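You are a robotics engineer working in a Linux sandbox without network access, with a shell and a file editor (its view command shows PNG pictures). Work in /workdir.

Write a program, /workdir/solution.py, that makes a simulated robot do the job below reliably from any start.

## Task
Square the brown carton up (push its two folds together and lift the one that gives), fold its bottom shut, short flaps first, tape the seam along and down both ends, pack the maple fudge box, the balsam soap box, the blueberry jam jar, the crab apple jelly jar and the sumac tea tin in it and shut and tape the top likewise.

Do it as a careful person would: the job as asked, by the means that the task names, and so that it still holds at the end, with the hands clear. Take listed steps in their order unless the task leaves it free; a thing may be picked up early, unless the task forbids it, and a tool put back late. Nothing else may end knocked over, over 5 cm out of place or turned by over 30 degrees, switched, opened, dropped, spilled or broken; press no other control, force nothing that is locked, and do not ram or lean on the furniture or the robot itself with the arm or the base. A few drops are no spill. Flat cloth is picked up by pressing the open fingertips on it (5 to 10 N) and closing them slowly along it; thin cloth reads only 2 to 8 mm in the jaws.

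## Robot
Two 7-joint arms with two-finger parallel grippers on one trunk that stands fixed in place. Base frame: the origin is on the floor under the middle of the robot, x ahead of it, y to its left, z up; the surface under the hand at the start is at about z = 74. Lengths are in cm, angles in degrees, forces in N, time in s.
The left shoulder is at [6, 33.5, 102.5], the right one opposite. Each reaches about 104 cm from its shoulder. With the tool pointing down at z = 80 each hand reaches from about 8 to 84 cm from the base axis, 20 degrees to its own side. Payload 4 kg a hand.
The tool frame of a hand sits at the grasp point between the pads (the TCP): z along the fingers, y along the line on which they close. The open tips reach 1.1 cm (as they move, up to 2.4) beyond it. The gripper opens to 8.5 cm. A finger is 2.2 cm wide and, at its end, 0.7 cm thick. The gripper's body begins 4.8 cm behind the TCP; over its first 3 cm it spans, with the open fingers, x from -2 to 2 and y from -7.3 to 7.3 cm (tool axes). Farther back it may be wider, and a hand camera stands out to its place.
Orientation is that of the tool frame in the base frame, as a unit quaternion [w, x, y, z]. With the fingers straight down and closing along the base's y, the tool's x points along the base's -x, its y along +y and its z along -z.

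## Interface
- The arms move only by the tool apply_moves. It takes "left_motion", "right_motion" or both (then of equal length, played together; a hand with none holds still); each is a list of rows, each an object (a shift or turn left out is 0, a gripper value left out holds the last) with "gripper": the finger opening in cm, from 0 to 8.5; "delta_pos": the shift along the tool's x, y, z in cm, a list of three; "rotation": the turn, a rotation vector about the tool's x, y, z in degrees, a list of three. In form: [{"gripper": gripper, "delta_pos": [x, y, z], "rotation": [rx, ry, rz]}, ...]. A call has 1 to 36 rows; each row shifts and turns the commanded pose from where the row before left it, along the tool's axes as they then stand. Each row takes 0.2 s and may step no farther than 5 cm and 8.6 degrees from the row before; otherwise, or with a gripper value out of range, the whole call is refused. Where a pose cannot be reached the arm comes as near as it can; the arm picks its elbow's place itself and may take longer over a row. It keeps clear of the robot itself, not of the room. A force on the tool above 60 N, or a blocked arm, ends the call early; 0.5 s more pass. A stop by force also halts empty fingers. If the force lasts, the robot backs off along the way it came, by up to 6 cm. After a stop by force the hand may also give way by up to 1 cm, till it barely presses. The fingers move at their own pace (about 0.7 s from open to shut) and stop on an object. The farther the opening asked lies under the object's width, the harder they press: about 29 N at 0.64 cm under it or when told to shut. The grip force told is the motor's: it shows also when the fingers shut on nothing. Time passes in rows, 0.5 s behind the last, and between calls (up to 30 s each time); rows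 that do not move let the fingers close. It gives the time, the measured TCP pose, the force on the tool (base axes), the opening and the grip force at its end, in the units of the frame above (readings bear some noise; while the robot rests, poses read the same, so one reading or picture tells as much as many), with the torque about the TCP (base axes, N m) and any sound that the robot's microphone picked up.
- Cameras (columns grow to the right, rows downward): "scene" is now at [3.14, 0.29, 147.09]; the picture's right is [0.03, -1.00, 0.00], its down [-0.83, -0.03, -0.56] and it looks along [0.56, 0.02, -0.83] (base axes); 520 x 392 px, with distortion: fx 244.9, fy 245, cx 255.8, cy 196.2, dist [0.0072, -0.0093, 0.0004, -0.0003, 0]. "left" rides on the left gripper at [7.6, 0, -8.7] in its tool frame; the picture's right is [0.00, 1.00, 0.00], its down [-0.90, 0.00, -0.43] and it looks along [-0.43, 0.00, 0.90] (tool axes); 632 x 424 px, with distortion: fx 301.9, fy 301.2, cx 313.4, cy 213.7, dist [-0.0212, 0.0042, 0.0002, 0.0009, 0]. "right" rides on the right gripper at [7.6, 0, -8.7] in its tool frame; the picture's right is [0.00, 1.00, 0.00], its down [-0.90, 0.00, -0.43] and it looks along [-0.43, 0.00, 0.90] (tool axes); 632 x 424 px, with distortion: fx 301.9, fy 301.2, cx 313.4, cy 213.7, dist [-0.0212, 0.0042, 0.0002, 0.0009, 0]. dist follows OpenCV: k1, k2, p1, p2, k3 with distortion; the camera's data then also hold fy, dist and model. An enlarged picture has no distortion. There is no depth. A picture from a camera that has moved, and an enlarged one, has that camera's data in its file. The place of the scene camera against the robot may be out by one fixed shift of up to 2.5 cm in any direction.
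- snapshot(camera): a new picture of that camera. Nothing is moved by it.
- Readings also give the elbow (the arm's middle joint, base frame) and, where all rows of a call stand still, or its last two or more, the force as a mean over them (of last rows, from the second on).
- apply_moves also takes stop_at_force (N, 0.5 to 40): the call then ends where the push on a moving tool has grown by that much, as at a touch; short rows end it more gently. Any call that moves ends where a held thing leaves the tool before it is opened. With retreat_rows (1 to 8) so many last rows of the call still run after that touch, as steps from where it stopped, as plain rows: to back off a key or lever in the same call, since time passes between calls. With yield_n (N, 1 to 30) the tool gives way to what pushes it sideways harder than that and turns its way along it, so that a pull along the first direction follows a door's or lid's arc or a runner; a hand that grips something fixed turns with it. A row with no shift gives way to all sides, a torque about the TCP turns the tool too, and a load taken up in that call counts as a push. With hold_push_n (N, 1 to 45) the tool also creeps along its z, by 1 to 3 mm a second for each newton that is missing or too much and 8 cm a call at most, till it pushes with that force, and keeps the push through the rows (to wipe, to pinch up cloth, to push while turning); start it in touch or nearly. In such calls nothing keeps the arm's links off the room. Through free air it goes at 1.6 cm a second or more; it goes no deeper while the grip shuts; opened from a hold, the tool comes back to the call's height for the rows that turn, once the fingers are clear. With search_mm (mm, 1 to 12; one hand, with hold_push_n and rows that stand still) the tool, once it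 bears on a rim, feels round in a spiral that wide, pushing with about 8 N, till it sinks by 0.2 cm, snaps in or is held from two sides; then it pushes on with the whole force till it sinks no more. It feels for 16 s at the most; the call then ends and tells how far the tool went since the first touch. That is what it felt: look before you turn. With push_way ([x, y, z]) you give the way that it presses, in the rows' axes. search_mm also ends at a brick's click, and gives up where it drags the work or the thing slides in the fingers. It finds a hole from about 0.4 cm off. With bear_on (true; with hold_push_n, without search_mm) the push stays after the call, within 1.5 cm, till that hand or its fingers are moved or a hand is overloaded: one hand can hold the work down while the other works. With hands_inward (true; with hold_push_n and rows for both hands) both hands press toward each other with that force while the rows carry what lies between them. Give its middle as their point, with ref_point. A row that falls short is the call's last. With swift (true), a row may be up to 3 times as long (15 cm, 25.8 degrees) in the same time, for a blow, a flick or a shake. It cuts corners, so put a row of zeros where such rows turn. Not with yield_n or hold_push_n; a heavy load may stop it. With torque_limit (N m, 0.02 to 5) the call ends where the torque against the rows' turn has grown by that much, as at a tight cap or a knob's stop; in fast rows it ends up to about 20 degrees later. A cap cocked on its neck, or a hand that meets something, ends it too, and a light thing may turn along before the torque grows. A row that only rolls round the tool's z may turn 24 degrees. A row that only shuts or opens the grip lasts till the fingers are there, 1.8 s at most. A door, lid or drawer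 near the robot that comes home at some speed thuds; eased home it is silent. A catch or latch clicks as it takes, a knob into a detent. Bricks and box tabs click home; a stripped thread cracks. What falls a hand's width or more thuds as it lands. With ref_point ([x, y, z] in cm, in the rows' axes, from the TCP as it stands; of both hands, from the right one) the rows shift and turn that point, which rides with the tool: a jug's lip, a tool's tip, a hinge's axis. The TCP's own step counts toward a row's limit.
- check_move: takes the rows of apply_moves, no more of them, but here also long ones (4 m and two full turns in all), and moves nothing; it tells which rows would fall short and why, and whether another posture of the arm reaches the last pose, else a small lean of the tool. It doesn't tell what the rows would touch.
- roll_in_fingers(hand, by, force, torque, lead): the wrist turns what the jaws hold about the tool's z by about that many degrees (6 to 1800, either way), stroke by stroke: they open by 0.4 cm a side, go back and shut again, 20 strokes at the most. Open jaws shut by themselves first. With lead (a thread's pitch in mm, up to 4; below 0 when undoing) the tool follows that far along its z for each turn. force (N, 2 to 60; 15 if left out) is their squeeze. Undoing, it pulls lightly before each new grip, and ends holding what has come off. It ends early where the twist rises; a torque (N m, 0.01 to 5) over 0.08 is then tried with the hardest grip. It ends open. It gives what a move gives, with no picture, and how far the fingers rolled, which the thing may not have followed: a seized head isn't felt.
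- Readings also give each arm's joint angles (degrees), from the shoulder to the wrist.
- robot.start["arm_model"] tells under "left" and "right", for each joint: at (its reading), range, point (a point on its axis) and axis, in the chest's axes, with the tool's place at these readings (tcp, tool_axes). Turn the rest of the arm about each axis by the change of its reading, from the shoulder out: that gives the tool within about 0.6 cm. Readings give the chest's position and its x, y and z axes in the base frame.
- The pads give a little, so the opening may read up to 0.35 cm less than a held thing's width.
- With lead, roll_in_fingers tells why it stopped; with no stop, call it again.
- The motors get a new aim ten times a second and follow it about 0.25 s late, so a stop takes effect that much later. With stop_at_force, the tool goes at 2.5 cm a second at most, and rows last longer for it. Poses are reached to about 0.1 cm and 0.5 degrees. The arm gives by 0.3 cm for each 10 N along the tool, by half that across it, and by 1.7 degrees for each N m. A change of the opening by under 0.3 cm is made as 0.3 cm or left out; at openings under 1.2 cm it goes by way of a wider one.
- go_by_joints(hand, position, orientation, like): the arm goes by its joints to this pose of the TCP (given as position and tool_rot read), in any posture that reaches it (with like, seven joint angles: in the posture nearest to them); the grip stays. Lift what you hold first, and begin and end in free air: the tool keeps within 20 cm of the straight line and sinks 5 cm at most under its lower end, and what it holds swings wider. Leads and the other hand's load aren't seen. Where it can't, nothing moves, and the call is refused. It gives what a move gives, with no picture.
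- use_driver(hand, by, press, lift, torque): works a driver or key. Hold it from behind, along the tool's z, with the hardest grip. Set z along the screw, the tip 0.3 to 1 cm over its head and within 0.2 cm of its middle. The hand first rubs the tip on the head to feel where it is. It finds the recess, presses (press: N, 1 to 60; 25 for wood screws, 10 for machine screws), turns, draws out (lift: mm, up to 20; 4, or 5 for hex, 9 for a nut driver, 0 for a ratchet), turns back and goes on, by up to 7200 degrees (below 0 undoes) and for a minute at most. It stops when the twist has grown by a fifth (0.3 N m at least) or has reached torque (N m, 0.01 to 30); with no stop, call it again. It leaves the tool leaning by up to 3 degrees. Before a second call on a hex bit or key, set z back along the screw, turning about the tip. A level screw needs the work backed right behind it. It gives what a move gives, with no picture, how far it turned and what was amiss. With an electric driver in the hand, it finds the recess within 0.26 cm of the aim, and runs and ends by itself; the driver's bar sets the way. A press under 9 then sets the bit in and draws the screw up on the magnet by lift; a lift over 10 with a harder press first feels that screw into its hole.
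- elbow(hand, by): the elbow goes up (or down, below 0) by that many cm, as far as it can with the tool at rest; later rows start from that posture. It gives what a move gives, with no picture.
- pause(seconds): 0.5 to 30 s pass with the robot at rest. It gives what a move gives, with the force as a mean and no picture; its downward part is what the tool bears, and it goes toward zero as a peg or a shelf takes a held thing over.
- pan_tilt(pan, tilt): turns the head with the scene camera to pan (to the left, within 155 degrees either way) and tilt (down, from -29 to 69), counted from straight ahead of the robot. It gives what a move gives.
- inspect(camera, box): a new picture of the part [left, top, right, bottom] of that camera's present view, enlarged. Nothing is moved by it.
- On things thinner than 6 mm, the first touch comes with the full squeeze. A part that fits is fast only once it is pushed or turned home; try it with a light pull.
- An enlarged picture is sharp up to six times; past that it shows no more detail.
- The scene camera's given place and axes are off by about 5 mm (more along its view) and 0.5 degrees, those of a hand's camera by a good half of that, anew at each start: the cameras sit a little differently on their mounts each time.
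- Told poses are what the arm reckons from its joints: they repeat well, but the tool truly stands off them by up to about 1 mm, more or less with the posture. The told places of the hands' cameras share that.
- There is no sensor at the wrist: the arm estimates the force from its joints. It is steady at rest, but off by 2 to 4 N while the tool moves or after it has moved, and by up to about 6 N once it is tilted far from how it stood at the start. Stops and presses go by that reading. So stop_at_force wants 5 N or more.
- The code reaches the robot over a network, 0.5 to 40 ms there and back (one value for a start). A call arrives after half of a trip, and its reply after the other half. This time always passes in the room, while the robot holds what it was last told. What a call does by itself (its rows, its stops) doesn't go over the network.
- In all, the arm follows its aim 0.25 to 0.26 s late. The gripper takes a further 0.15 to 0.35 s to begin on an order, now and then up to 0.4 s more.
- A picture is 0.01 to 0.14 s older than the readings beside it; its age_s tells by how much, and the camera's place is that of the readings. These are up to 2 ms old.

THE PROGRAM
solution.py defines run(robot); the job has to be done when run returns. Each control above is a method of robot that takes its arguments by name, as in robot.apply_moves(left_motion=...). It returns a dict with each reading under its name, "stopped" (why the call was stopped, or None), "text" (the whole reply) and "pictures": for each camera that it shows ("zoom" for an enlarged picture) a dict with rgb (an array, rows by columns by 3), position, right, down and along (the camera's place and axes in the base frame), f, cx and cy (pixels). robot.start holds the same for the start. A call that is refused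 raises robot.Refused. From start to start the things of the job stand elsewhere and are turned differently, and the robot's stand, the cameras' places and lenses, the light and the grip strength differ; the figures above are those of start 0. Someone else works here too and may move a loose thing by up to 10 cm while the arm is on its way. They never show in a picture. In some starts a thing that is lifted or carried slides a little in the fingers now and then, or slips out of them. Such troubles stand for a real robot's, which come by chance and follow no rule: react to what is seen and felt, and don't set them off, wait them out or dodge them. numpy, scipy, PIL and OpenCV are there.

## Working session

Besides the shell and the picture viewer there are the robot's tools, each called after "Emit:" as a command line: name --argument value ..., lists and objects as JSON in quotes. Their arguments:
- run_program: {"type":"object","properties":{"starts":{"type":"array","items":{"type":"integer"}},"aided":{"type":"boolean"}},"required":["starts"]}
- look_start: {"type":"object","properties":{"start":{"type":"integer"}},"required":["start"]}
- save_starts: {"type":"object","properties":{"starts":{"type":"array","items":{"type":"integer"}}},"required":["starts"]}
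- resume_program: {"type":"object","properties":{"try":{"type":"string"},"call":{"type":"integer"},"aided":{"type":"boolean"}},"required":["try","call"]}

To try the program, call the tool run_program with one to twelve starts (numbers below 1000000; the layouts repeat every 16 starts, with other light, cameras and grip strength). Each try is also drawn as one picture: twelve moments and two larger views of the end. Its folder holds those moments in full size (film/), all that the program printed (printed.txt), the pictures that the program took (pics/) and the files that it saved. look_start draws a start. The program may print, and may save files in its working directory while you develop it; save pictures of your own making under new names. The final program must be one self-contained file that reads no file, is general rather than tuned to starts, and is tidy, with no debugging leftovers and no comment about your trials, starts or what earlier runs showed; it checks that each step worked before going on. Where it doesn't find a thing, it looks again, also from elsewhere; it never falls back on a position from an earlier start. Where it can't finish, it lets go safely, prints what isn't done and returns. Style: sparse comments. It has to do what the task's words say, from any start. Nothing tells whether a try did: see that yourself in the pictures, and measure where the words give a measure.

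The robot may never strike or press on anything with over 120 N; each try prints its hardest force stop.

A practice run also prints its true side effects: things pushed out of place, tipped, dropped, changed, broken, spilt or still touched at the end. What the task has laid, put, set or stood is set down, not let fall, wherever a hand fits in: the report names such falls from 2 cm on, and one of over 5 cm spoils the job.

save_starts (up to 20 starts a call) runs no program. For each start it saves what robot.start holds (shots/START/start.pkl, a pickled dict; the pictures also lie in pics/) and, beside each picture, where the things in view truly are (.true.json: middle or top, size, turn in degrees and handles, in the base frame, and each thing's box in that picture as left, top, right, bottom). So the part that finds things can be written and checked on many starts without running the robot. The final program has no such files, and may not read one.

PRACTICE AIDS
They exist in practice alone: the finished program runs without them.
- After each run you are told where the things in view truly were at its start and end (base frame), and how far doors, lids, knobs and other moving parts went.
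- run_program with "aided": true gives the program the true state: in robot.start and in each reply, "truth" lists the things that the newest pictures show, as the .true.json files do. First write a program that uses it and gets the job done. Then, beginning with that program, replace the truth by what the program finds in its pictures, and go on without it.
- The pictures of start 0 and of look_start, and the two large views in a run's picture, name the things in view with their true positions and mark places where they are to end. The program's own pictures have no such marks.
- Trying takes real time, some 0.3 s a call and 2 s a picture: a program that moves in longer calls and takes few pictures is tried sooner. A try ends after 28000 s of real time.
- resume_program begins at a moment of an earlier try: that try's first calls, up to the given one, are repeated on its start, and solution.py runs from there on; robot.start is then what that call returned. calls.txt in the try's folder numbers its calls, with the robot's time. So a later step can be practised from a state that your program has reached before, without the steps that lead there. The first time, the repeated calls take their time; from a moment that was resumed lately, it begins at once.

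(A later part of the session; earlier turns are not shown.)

```bash
cd /workdir && sed -n 600,934p src/d_job.py
```

```text
        hands.lift_off('right')
        hands.go(right=shifted(hands.aim['right'], UP * 5 - box.l * 8))
        self.block(box, HALF_LONG, HALF_WIDE, box.c[2] + 0.3)

    def aside(self, box, pose):
        """From astride the seam to the left long flap, out of the tape gun's way."""
        press = touching(box.at(0, 6.8, CARD / 2), UP, leaning(box.l, 26), 5)
        return [shifted(pose, UP * 4), (pose[0] + UP * 5 + box.l * 9, between(pose, press, 0.5)[1]),
                shifted(press, UP * 4 + box.l * 3), shifted(press, UP * 0.4)]

    # Taping

    def gun_pose(self, origin, axes):
        return origin + axes @ GUN_GRASP, axes @ leaning(X, 0)

    def roller_at(self, p, n, way, pitch, cant=0):
        """The roller touches p on a face with the normal n and rolls along way; pitch 0 is nose straight in."""
        axes = np.column_stack([-n, -way, np.cross(n, way)]) @ rot(X, cant) @ rot(UP, -pitch)
        return self.gun_pose(p + n * 1.2 - axes @ GUN_ROLLER, axes)

    def on_far(self, box, depth, below, pitch, cant):
        return self.roller_at(box.at(HALF_LONG - depth, 0, CARD / 2 - below), box.s, UP, pitch, cant)

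    def behind(self, box, cant):
        """The room between the right wrist and the leaflet while the tape is set on the far wall."""
        p, R = self.on_far(box, -1.2, TAIL, -88, cant)
        return self.hands.from_blocks(p - R[:, 2] * 31, 'leaflet') - 5

    def cant(self, box):
        """Steering the roller a little lifts the wrist away from the leaflet."""
        return next((cant for cant in range(0, 16, 2) if self.behind(box, cant) > 1.5), 16)

    def raising(self, gun, turn, end):
        """The grip cannot bear the gun lying flat, so it is tipped up with its nose on the table."""
        ring = A([[cosd(a), sind(a), 0] for a in range(0, 360, 15)])
        hull = np.vstack([GUN_ROLLER + 1.2 * ring - 2.5 * UP, at_height(GUN_HUB, -2.5) + 5.35 * ring,
                          [[5, -2.4, -2.8], [5, 3.2, -2.8], [21.5, -3.6, -2.8], [22.5, -2, -2.8]]])
        start, poses = gun.at(GUN_GRASP[0]), []
        for t in np.linspace(0, 1, 9):
            axes = rot(UP, gun.yaw + turn * t) @ rot([1, 0.5, 0], 62 * t)
            origin = start + (end - start) * t - axes @ GUN_GRASP
            poses.append(self.gun_pose(at_height(origin, TABLE - (hull @ axes.T)[:, 2].min()), axes))
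        return poses

    def gun_ways(self, gun, box):
        """Ways to take the gun up to the far end of the seam, to lay the tape and to come back."""
        top = box.at(z=CARD / 2)
        far, near, s = top + box.s * HALF_LONG, top - box.s * HALF_LONG, box.s
        ready = self.on_far(box, -1.4, -2, -88, self.cant(box))
        seam = [self.on_far(box, 1, TAIL, -88, self.cant(box)), self.roller_at(far, UP, -s, -20),
                self.roller_at(near, UP, -s, -30), self.roller_at(near - s * 1.6 - UP * TAIL, -s, -UP, 12),
                self.roller_at(near - s * 4 + UP * 5, -s, -UP, 45)]
        for turn in (-30, -50, -70):
            for back in (0, 10):
                grasp = gun.at(GUN_GRASP[0])
                end = A([min(grasp[0], 48) - back * 0.5, np.clip(grasp[1], -60, -50), 0])
                tip = self.raising(gun, turn - gun.yaw + 5, end)
                hang = shifted(tip[-1], UP * 5)
                beside = self.roller_at(top - box.l * 17 - s * 2 + UP * 2, UP, -s, 0)
                beside = beside[0], rot(UP, -25) @ beside[1]
                there = [hang, beside]
                yield {'right': [shifted(tip[0], UP * 20)] + tip + there + [ready] + seam + (tip + there)[::-1],
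                       'tip': tip, 'there': there}

    def watch_gun(self):
        slip = self.eyes.gun_in_hand()
        if slip is not None:
            self.slip = slip - self.as_taken
        return slip is not None and np.all(np.abs(self.slip) < [3, 1, 3, 20])

    def despite_slip(self, pose):
        """The hand's pose that puts the gun where it would be if it sat in the fingers just as it was taken."""
        axes = pose[1] @ leaning(X, 0).T
        hub, axes = pose[0] + axes @ (GUN_HUB - GUN_GRASP), axes @ rot(Y, -self.slip[3])
        return self.gun_pose(hub - axes @ (GUN_HUB + self.slip[:3]), axes)

    def carry_gun(self, poses, step=0.8, turn=4):
        if not self.hands.move(right=[self.despite_slip(pose) for pose in poses], step=step, turn=turn, laden=True):
            self.expect(self.hands.holds('right'), 'the tape gun slipped out', Miss)
            raise Trouble('the tape gun is held up: %s' % (self.hands.now['stopped'] or 'out of reach'))

    def sliding(self, goal, turn):
        """The way along the table. A gun that stands on its edge is held by its roll and tipped over there."""
        gun, middle, side = self.gun, A([8.5, 0, 0]), np.sign(self.gun.tipped)
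        grasp, foot = A([12, 0, 5.7]) if side else GUN_GRASP, A([0, 2.8 * side, -2.6])
        for t in np.linspace(0, 1, 13):
            axes = rot(UP, gun.yaw + turn * max(0, 1.5 * t - 0.5))
            p = gun.at(*middle) + (goal.at(*middle) - gun.at(*middle)) * min(1, 1.5 * t)
            yield p + axes @ (grasp - middle), axes
        for tilt in (rot(X, -side * a) for a in range(15, 46, 15) if side):
            yield p + axes @ (foot + tilt @ (grasp - foot) - middle), axes @ tilt

    def swivelling(self, goal, turn):
        """Lifted by its handle's end, the gun swivels down in the fingers and can be laid on its other side."""
        gun, reach = self.gun, 28.4
        end, hanging = gun.at(-4.3), goal.at(4, 0, reach - 0.5)
        yield end, rot(UP, gun.yaw)
        for t in np.linspace(0, 1, 7):
            p = at_height(end + (hanging - end) * t, hanging[2])
            yield p, rot(UP, gun.yaw + turn * t) @ rot(Y, -30 * t)
        for a in range(90, -1, -10):
            p = goal.at(reach * (1 - cosd(a)) - 4.3, 0, reach * sind(a) + 3.6 * cosd(a) - 2.6)
            yield p, rot(UP, gun.yaw + turn) @ rot(Y, a / 3)

    def gun_moves(self, goal):
        route, reversed_by = (self.swivelling, 180) if self.gun.tipped == 180 else (self.sliding, 0)
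        turn = wrap(goal.yaw - self.gun.yaw + reversed_by)
        for by in (turn, turn - 360 * np.sign(turn)):
            for side in (1, -1):
                way = [(p, axes @ leaning(side * X, 0)) for p, axes in route(goal, by)]
                path = [shifted(way[0], UP * 18)] + way
                if self.hands.room_at(way[0]) > 0 and self.hands.cost('right', path) < 10:
                    yield {'right': path, 'cost': abs(by) / 90 - side}

    def bring_gun_home(self):
        """Where the whole way home is out of reach, the gun first goes to a place in easy reach."""
        home = self.gun_home
        easy = A([max(45, self.edge + 16), -45, GUN_LEVEL])
        yaws = home.yaw + A([0, -45, 45, -90, 90, 180])
        for goal in [home] + [Spot(easy - frame(yaw)[0] * 8.5, yaw) for yaw in yaws]:
            options = list(self.gun_moves(goal))
            if options:
                self.gun = goal if self.shift_gun(options, 8.5) else self.gun
                return
        if not self.draw_by_handle(self.gun, 0):
            self.draw_by_hub()

    def shift_gun(self, options, gap, **how):
        hands, path, there = self.hands, self.best(options)['right'], False
        hands.travel('right', path, gap)
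        if hands.move(right=path[1], step=1.5, stop_at_force=12):
            hands.grip(right=1.5)
            there = hands.holds('right') and hands.move(right=path[2:], step=1.5, turn=6, laden=True, **how)
            hands.grip(right=gap)
        return there

    def way_out(self, gun):
        line = at_height(gun.c, GUN_LEVEL) + np.outer([-5, 3, 12, 20], gun.s)

        def merit(way):
            room = self.hands.from_blocks(line[:, None] + np.outer([3, 6, 9, 12], way)).min(axis=0)
            return np.minimum(8, room).sum() + way @ unit(self.gun_home.c - gun.c)

        return max((frame(yaw)[0] for yaw in range(-165, -29, 15)), key=merit)

    def draw_by_handle(self, handle, slope):
        """Draws the gun into the open and lowers it. False where the hand has no room at the handle."""
        hands, by, options = self.hands, self.way_out(handle) * 14, []
        for along, side, lean in itertools.product((-2.5, 1), (1, -1), (-35, -18, 0, 18, 35)):
            p = handle.at(along * cosd(slope), 0, max(-along * sind(slope), GUN_LEVEL - handle.c[2]) + abs(lean) / 30)
            R = rot(handle.s, lean) @ leaning(side * handle.s, 0)
            path = [(at, R) for at in (p - R[:, 2] * 14, p, p + by, at_height(p + by, GUN_LEVEL + 1))]
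            room = min(hands.room_at(pose) for pose in densify(path, 4, 8))
            if room > -0.8 and hands.cost('right', path) < 10:
                options.append({'right': path, 'cost': abs(lean) / 8 + along * slope / 30 - 3 * min(1, room)})
        if options and self.shift_gun(options, 6, stop_at_force=15):
            self.gun = Spot(at_height(handle.c + by, GUN_LEVEL), handle.yaw)
        return bool(options)

    def draw_by_hub(self):
        hub, way = self.gun.at(GUN_HUB[0], GUN_HUB[1] * cosd(self.gun.tipped), 3), self.way_out(self.gun)
        self.hands.drag('right', touching(hub, UP, leaning(way, 25), 0), 0, way * 12)

    def tidy_gun(self):
        """Sees to it that the gun lies flat in its place, also after it has slipped."""
        for _ in range(8):
            self.hands.withdraw('right')
            gun = self.eyes.gun_as_it_lies(self.gun)
            if not gun:
                handle = self.gun_home and self.eyes.propped_handle()
                self.expect(handle and self.draw_by_handle(handle, handle.tipped), 'the tape gun is not to be had')
                continue
            home = self.gun_home = self.gun_home or gun
            self.gun = gun
            if not gun.tipped and norm(gun.c - home.c) < 2.5 and abs(wrap(gun.yaw - home.yaw)) < 12:
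                return
            self.bring_gun_home()
        raise Trouble('the tape gun is not back in its place')

    def take_gun(self):
        hands, before = self.hands, self.gun
        hands.travel('right', self.best(list(self.gun_ways(before, self.box)))['right'], gap=6.5)
        self.gun = self.eyes.gun(before) or before
        self.expect(self.gun is not before and self.gun.near(before, 3, 10), 'the tape gun has moved', Miss)
        plan = min(self.gun_ways(self.gun, self.box),
                   key=lambda way: hands.arm['right'].follow(way['right'], hands.joints('right')[None])[0])
        hands.go(right=shifted(plan['tip'][0], UP * 7))
        self.expect(hands.move(right=plan['tip'][0], step=1.5, stop_at_force=12), 'a hand came down on the gun', Miss)
        hands.grip(right=0)
        self.as_taken, self.slip = self.eyes.gun_in_hand(), np.zeros(4)
        taken = 1.7 < hands.gap('right') < 2.6 and self.as_taken is not None and norm(self.as_taken[:3]) < 1.2
        self.expect(taken, 'the right hand missed the tape gun', Miss)
        self.gun_home, self.gun_back = self.gun_home or self.gun, plan['there'][:1] + plan['tip'][::-1]
        self.beside = plan['there'][1]
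        self.carry_gun(plan['tip'][1:], 2, 8)
        self.carry_gun(plan['there'], 3, 8)

    def put_gun_back(self):
        self.watch_gun()
        self.carry_gun(self.gun_back[:1], 3, 8)
        self.watch_gun()
        self.carry_gun(self.gun_back[1:], 2, 8)

    def feel_wall(self, pose_at, twist):
        """Brings the roller to a wall until the gun twists that much; tells how far in from its expected place."""
        hands, across = self.hands, self.box.l
        free = hands.torque('right') @ across
        for depth in np.arange(-1.0, 1.9, 0.3):
            self.carry_gun([pose_at(depth)], 3)
            grown = (hands.torque('right') @ across - free) / twist
            if grown > 1:
                return depth - min(0.35 * (grown - 1), 0.3)
        return 1.0

    def lay_tape(self, firmer):
        """Up the far wall, along the seam and down the near wall. True if the tape was heard to run all the way."""
        hands, box = self.hands, self.box
        s, top, cant = box.s, box.at(z=CARD / 2), self.cant(box)
        far, near = top + s * HALF_LONG, top - s * HALF_LONG

        def runs(poses, step):
            hands.heard = ''
            self.carry_gun(poses, step)
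            return 'rip' in hands.heard

        def on_far(depth, below=TAIL):
            return self.on_far(box, depth, below, -88, cant)

        def on_top(along, pitch, depth=0.65):
            return self.roller_at(top + s * along - UP * (depth + firmer), UP, -s, pitch)

        def on_near(depth, below, pitch):
            return self.roller_at(near + s * depth - UP * below, -s, -UP, pitch)

        def round_corner(depth, pitch):
            return [on_near(depth, -0.6, 50), on_near(depth, -0.6, pitch)]

        self.carry_gun([on_far(-1.4, -2)], 3, 8)
        self.watch_gun()
        self.carry_gun([on_far(-1.3)], 2)
        wall = self.feel_wall(on_far, -0.35)
        # The fingers give under the roller's push, so the push has to deepen on the way.
        deep = wall + firmer
        up = [on_far(deep + 1.1), on_far(deep + 1.35, TAIL - 1), self.on_far(box, deep + 2, 0, -84, cant / 2)]
        if not runs(up, 0.7):
            self.carry_gun([on_far(-1.4, -2), self.beside], 3, 8)
            return False
        corner = far - s * (wall - 0.1)
        self.carry_gun([self.roller_at(corner - n * (1.7 - 1.05 * t), n, way, -84 + 63 * t, cant * (1 - t) / 2)
                        for t in np.linspace(0, 1, 7)[1:] for way, n in [flap_axes(s, 90 * t)]])
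        self.watch_gun()
        along = runs([on_top(3, -20)], 0.8)
        if abs(box.local(hands.pose('left')[0])[1]) < 5.5:
            aside = self.aside(box, hands.pose('left'))
            hands.lift_off('left', 4)
            hands.go(left=aside[1:], grip={'left': 5})
            hands.bear('left', 22)
        self.watch_gun()
        end = -HALF_LONG - wall + 0.1
        along &= runs([on_top(-5, -22), on_top(end, -28), on_top(end - 1, -30, 0.5)], 0.8)
        # A steeper gun keeps the hand off the robot's shoulder.
        for pitch in (12, 16, 20, 24, 28):
            if hands.reaches('right', [self.despite_slip(pose) for pose in round_corner(-wall - 2.2, pitch)]):
                break
        self.carry_gun(round_corner(-wall - 1.6, pitch), 0.8, 6)
        self.watch_gun()
        self.carry_gun([on_near(-wall - 1.5, 1.5, pitch)])
        deep = self.feel_wall(lambda depth: on_near(depth - wall, 1.5, pitch), 0.11 + 0.009 * pitch) - wall + firmer
        down = runs([on_near(deep + 0.4, 1.5, pitch), on_near(deep + 0.75, TAIL, pitch)], 0.5)
        # Drawing the gun away parts the tape.
        away = [on_near(deep - 1.5, TAIL, pitch + 8), on_near(deep - 2.5, 1, 35), on_near(deep - 3, -5, 45)]
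        self.carry_gun(away, 1.5, 6)
        self.carry_gun([self.beside], 3, 8)
        return along and down

    def tape(self):
        hands, heard, seen, passes = self.hands, False, False, 0
        self.gun_home = None
        for _ in range(7):
            try:
                self.take_gun()
                while not heard and passes < 3 and self.watch_gun():
                    heard = self.lay_tape(0.15 * passes)
                    passes += 1
                self.put_gun_back()
            except Miss as miss:
                print('Once more: %s.' % miss)
            hands.grip(right=5)
            self.gun_back = None
            self.tidy_gun()
            if heard or passes == 3:
                seen = self.eyes.taped(self.box)
                if seen or passes == 3:
                    break
                print('Once more: the tape does not show all the way.')
                heard = False
        hands.lift_off('left', 4)
        hands.go(left=shifted(hands.aim['left'], self.box.l * 8 + UP * 4))
        hands.park('left')
        self.expect(heard or seen, 'the tape does not take')

    def let_go(self):
        """Puts the tape gun down if it is held, and takes the hands away."""
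        hands = self.hands
        try:
            if self.gun_back and hands.holds('right'):
                hands.settle('right')
                hands.move(right=shifted(hands.aim['right'], UP * 10), step=1, laden=True)
                self.carry_gun([self.beside], 2)
                self.put_gun_back()
                hands.grip(right=5)
            hands.back_off(*HANDS)
        except (Trouble, hands.robot.Refused) as trouble:
            print('The hands stay where they are: %s.' % trouble)

    def steps(self):
        return [('finding the things', self.survey), ('making room', self.make_room),
                ('squaring the carton up', self.square), ('folding the first short flap', self.lock),
                ('standing the carton up', self.stand_up), ('shutting the bottom', self.shut),
                ('taping the bottom', self.tape), ('turning the carton over', self.turn_over),
                ('packing', self.pack), ('shutting the top', self.shut), ('taping the top', self.tape)]


def run(robot):
    job = Job(robot)
    steps = job.steps()
    for i, (name, step) in enumerate(steps):
        try:
            step()
        except Exception as trouble:
            print('Stopped while %s: %s.' % (name, trouble))
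            print('Not done: %s.' % ', '.join(name for name, _ in steps[i:]))
            job.let_go()
            return
    print('The carton is packed and taped.')
```

```bash
cd /workdir && cat src/b_hands.py
```

```text
# Balls round a hand: x, y, z in tool axes and the radius.
HAND_BALLS = A([[0, 0, 0.5, 2], [0, 4, -0.3, 1.9], [0, -4, -0.3, 1.9], [0, 4.6, -5, 2.9], [0, -4.6, -5, 2.9],
                [0, 0, -11, 4.2], [8.2, 0, -9.8, 2.6], [4.5, 2, -15, 3.6], [4.5, -2, -15, 3.6],
                [-4.4, 0, -10, 2.3], [0, 0, -19, 4.5], [0, 0, -25, 4.7]])
BALL_RADII = np.r_[HAND_BALLS[:, 3], 5, 4.7, 4.7, 4.7, 6, 5, 5]
POSTS = (((6, 33.5), 107, 6), ((6, -33.5), 107, 6), ((0, 0), 150, 5))


def as_rows(poses):
    return [{'delta_pos': (a[1].T @ (b[0] - a[0])).tolist(), 'rotation': np.degrees(rotvec(a[1].T @ b[1])).tolist()}
            for a, b in zip(poses, poses[1:])]


class Hands:
    """Moves the hands through poses (position, axes) in the base frame, round the blocks that stand in the room."""

    def __init__(self, robot):
        self.robot = robot
        self.now = robot.start
        self.arm = {h: Arm(robot.start, h) for h in HANDS}
        self.aim = {h: self.pose(h) for h in HANDS}
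        self.blocks = {}
        self.heard = ''
        self.random = np.random.default_rng(0)

    def pose(self, hand):
        w, x, y, z = self.now[hand + '_tool_rot']
        return A(self.now[hand + '_position']), Rot.from_quat([x, y, z, w]).as_matrix()

    def force(self, hand):
        return A(self.now[hand + '_force'])

    def torque(self, hand):
        return A(self.now[hand + '_torque'])

    def gap(self, hand):
        return self.now[hand + '_finger_gap']

    def holds(self, hand):
        return self.now[hand + '_grip_force'] > 4 and self.gap(hand) > 0.15

    def joints(self, hand):
        return np.radians(self.now[hand + '_joint angles'])

    def take(self, reply):
        self.now = reply
        self.heard += str(reply.get('heard') or '')

    def settle(self, *hands):
        self.aim.update({h: self.pose(h) for h in hands})

    def paced(self, paths):
        """Splits the rows in which a joint would turn too fast to keep up."""
        q, out = {h: self.joints(h)[None] for h in paths}, {h: paths[h][:1] for h in paths}
        for i in range(1, max(map(len, paths.values()))):
            q, before = {h: self.arm[h].solve(paths[h][i], q[h], 6)[0] for h in paths}, q
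            n = min(4, 1 + int(max(np.abs(q[h] - before[h]).max() for h in paths) / np.radians(9)))
            for h in paths:
                out[h] += [between(paths[h][i - 1], paths[h][i], (k + 1) / n) for k in range(n)]
        return out

    def move(self, step=3.5, turn=8.0, grip=None, rest=0, laden=False, **options):
        """left and right are a pose or equally long lists of poses. False if the move was cut short."""
        paths = {h: options.pop(h) for h in HANDS if h in options}
        paths = {h: [p] if isinstance(p, tuple) else list(p) for h, p in paths.items()}
        grip = grip or {}
        dense = {h: [self.aim[h]] for h in HANDS if h in paths or h in grip}
        for i in range(max(map(len, paths.values()), default=0)):
            legs = {h: (dense[h][-1], paths[h][i] if h in paths else dense[h][-1]) for h in dense}
            n = max(steps(a, b, step, turn) for a, b in legs.values())
            for h, (a, b) in legs.items():
                dense[h] += [between(a, b, (k + 1) / n) for k in range(n)]
        todo = {h: poses[1:] + poses[-1:] * rest for h, poses in (self.paced(dense) if laden else dense).items()}
        first = next(iter(todo))
        false_alarms = 0
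        while todo[first]:
            rows = {}
            for h in todo:
                rows[h + '_motion'] = as_rows([self.aim[h]] + todo[h][:36])
                if h in grip:
                    rows[h + '_motion'][0]['gripper'] = float(grip[h])
            self.take(self.robot.apply_moves(**rows, **options))
            stopped = self.now['stopped']
            if not stopped and not any('out of reach' in key for key in self.now):
                self.aim.update({h: todo[h][:36][-1] for h in todo})
                todo = {h: todo[h][36:] for h in todo}
                continue
            self.settle(*(HANDS if stopped else todo))
            false_alarms += 1
            if 'left the tool' not in (stopped or '') or false_alarms > 4 \
                    or laden and any(h + ' hand' in stopped for h in todo):
                return False
            # Letting go of what a hand only pressed on counts as losing it: carry on from the row reached.
            row = int(re.search(r'row (\d+)', stopped + ' row 1').group(1)) - 1
            todo = {h: todo[h][min(row, len(todo[h]) - 1):] for h in todo}
            n = max(steps(self.aim[h], todo[h][0], step, turn) for h in todo)
            todo = {h: [between(self.aim[h], todo[h][0], k / n) for k in range(1, n)] + todo[h] for h in todo}
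        return True

    def reaches(self, hand, poses):
        reply = self.robot.check_move(**{hand + '_motion': as_rows([self.aim[hand]] + poses)})
        return not any('fall short' in key for key in reply)

    def go(self, **how):
        if not self.move(**how):
            raise Trouble('a move was cut short: %s' % (self.now['stopped'] or 'out of reach'))

    def grip(self, **gaps):
        self.move(grip=gaps, rest=1)

    def bear(self, hand, newtons):
        """Presses straight down and keeps pressing. Gives the height of the TCP."""
        way = self.aim[hand][1].T @ -UP
        self.move(**{hand: self.aim[hand]}, rest=5, hold_push_n=newtons, bear_on=True, push_way=way.tolist())
        self.settle(hand)
        return self.pose(hand)[0][2]

    def lift_off(self, hand, by=2.5):
        self.go(**{hand: shifted(self.pose(hand), UP * by)}, step=0.8)
        self.settle(hand)

    def drag(self, hand, pose, gap, by):
        """Presses the fingertips on a light thing and draws it along the table."""
        self.travel(hand, [shifted(pose, UP * 12), pose, shifted(pose, by)], gap)
        if self.move(**{hand: shifted(pose, UP * 0.4)}, step=2, stop_at_force=12):
            self.bear(hand, 10)
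            self.move(**{hand: shifted(self.aim[hand], by)}, step=0.5, hold_push_n=10,
                      push_way=(pose[1].T @ -UP).tolist())
        self.lift_off(hand, 4)

    def feel_down(self, hand, way):
        """Follows the way down until what the hand holds rests on something; a touch has to repeat to count."""
        touched = np.inf
        while True:
            rest = [pose for pose in way[:-1] if pose[0][2] < self.aim[hand][0][2] - 0.1] + way[-1:]
            through = self.move(**{hand: rest}, step=1.2, stop_at_force=7, laden=True)
            height = self.pose(hand)[0][2] - way[-1][0][2]
            if through or not self.holds(hand) or not 1.3 < height < touched - 0.8:
                return height
            touched = height

    def withdraw(self, hand):
        self.settle(hand)
        if self.gap(hand) < 1:
            self.grip(**{hand: 2.5})
        p, R = self.aim[hand]
        if p[2] < 102:
            back = p - R[:, 2] * 4
            self.move(**{hand: [(back, R), (at_height(back, min(104, p[2] + 12)), R)]}, step=2)
            self.settle(hand)

    def back_off(self, *hands):
        for hand in hands:
            self.withdraw(hand)
        self.park(*hands)

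    def balls(self, hand, q):
        p, R, points, _ = self.arm[hand].forward(q)
        shoulder, elbow, wrist = points[:, 1], points[:, 3], points[:, 5]
        links = [wrist + (elbow - wrist) * t for t in (0, 0.25, 0.5, 0.75, 1)]
        links += [elbow + (shoulder - elbow) * t for t in (0.25, 0.5)]
        hand_balls = p[:, None] + HAND_BALLS[:, :3] @ R.transpose(0, 2, 1)
        return np.concatenate([hand_balls, np.stack(links, axis=1)], axis=1)

    def from_blocks(self, p, only=None):
        gaps = [np.full(np.shape(p)[:-1], 99.0)]
        for centre, axes, half in (block for name, block in self.blocks.items() if only in (None, name)):
            out = np.abs((p - centre) @ axes) - half
            gaps.append(norm(np.maximum(out, 0)) + np.minimum(out.max(axis=-1), 0))
        return np.min(gaps, axis=0)

    def room_at(self, pose):
        return (self.from_blocks(pose[0] + HAND_BALLS[:, :3] @ pose[1].T) - HAND_BALLS[:, 3]).min()

    def clearance(self, hand, q):
        balls = self.balls(hand, q)
        gaps = [balls[..., 2] - TABLE - 6.5, self.from_blocks(balls)]
        for foot, top, radius in POSTS:
            gap = np.hypot(norm(balls[..., :2] - foot), np.maximum(balls[..., 2] - top, 0)) - radius
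            gap[:, -2:] = 99
            gaps.append(gap)
        other = HANDS[1 - HANDS.index(hand)]
        others = self.balls(other, self.joints(other)[None])[0]
        gaps.append((norm(balls[:, :, None] - others) - BALL_RADII).min(axis=-1))
        return (np.min(gaps, axis=0) - BALL_RADII).min(axis=-1)

    def rate(self, hand, poses):
        """The postures at the first pose from which all the poses can be reached, and their costs, best first."""
        arm, now = self.arm[hand], self.joints(hand)[None]
        near, ok = arm.solve(poses[0], now, 30)
        q = np.vstack([near[ok], arm.postures(poses[0])])
        if not len(q):
            return q, np.empty(0)
        cost = arm.follow(poses, q) + 0.06 * np.abs(q - now).sum(axis=1)
        order = np.argsort(cost)[:np.isfinite(cost).sum()]
        return q[order], cost[order]

    def cost(self, hand, poses):
        return min(self.rate(hand, poses)[1], default=np.inf)

    def route(self, hand, goal, direct):
        """Postures to go through by the joints, or None."""
        arm, start = self.arm[hand], self.joints(hand)
        at_start, at_goal = self.clearance(hand, A([start, goal]))
        t = np.linspace(0, 1, 25)

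        def free(a, b, at_a, at_b):
            a, b = np.broadcast_arrays(np.atleast_2d(a), np.atleast_2d(b))
            q = a[:, None] + (b - a)[:, None] * t[:, None]
            wanted = np.minimum(3, np.minimum(at_a - 0.4 + 6 * t, at_b - 0.4 + 6 * (1 - t)))
            return (self.clearance(hand, q.reshape(-1, 7)).reshape(len(q), -1) >= wanted).all(axis=1)

        if direct and free(start, goal, at_start, at_goal)[0]:
            return [goal]
        for spread in (0.15, 0.3, 0.5, 0.8):
            vias = start + (goal - start) * self.random.uniform(0, 1, (120, 1))
            vias = np.clip(vias + self.random.normal(0, spread, vias.shape), arm.low + 0.1, arm.high - 0.1)
            vias = vias[self.clearance(hand, vias) > 4]
            if len(vias):
                vias = vias[free(start, vias, at_start, 9)]
            if len(vias):
                vias = vias[free(vias, goal, 9, at_goal)]
            if len(vias):
                return [vias[np.argmin(norm(vias - start) + norm(vias - goal))], goal]
        return None

    def swing(self, hand, q, pose=None):
        p, R = pose or (part[0] for part in self.arm[hand].forward(q[None])[:2])
        x, y, z, w = Rot.from_matrix(R).as_quat().tolist()
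        self.take(self.robot.go_by_joints(hand=hand, position=p.tolist(), orientation=[w, x, y, z],
                                          like=np.degrees(q).tolist()))
        self.settle(hand)
        if self.now['stopped']:
            raise Trouble('the %s arm met something on its way' % hand)

    def straight(self, hand, poses, strain):
        """A clear way in straight lines to the first pose that strains the arm little more, or None."""
        arm, start, goal = self.arm[hand], self.aim[hand], poses[0]
        for level in (0, 100, 106):
            vias = [(at_height(p, max(level, p[2])), R) for p, R in (between(start, goal, t) for t in (0.15, 0.85))]
            way = densify([start] + vias * (level > 0) + [goal], 4.5, 8.4)
            q = [self.joints(hand)[None]]
            for pose in way[1:]:
                step, ok = arm.solve(pose, q[-1], 6)
                if not ok[0]:
                    break
                q.append(step)
            else:
                q = np.vstack(q)
                room, row = self.clearance(hand, q), np.arange(len(q))
                wanted = np.minimum(3, np.minimum(room[0] + row / 2, room[-1] + row[::-1] / 2) - 0.7)
                if (room >= wanted).all() and arm.strain(q[1:]).max() < max(3, arm.strain(q[:1])[0]) \
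                        and arm.follow(poses, q[-1:])[0] < strain + 0.5:
                    return way[1:]
        return None

    def travel(self, hand, poses, gap=None):
        """Takes an empty hand to the first pose, in a posture from which it can go on through the others."""
        if gap is not None and abs(gap - self.gap(hand)) > 0.3:
            self.grip(**{hand: gap})
        goals, costs = self.rate(hand, poses)
        way = len(goals) and self.straight(hand, poses, costs[0])
        if way and self.move(**{hand: way}, step=4.6, turn=8.5):
            return
        if way and self.now['stopped']:
            raise Trouble('the %s arm met something on its way' % hand)
        for attempt, goal in enumerate(np.repeat(goals[:4], 2, axis=0)):
            route = self.route(hand, goal, direct=attempt % 2 == 0)
            try:
                for i, b in enumerate(route or []):
                    a = self.joints(hand)
                    n = max(1, int(np.ceil(np.max(np.abs(b - a) / np.radians([50] * 4 + [70, 60, 200])))))
                    for k in range(1, n + 1):
                        self.swing(hand, a + (b - a) * k / n, poses[0] if (i, k) == (len(route) - 1, n) else None)
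            except self.robot.Refused:
                continue
            if route:
                return
        raise Trouble('the %s hand finds no way to its work' % hand)

    def park(self, *hands):
        for hand in hands:
            p = A([34, SIDE[hand] * 45, 103.0])
            if norm(self.pose(hand)[0] - p) > 2:
                x = self.aim[hand][1][:, 0]
                self.travel(hand, [(p, leaning(unit(at_height(x, 0) - 0.3 * X), 0))])
```

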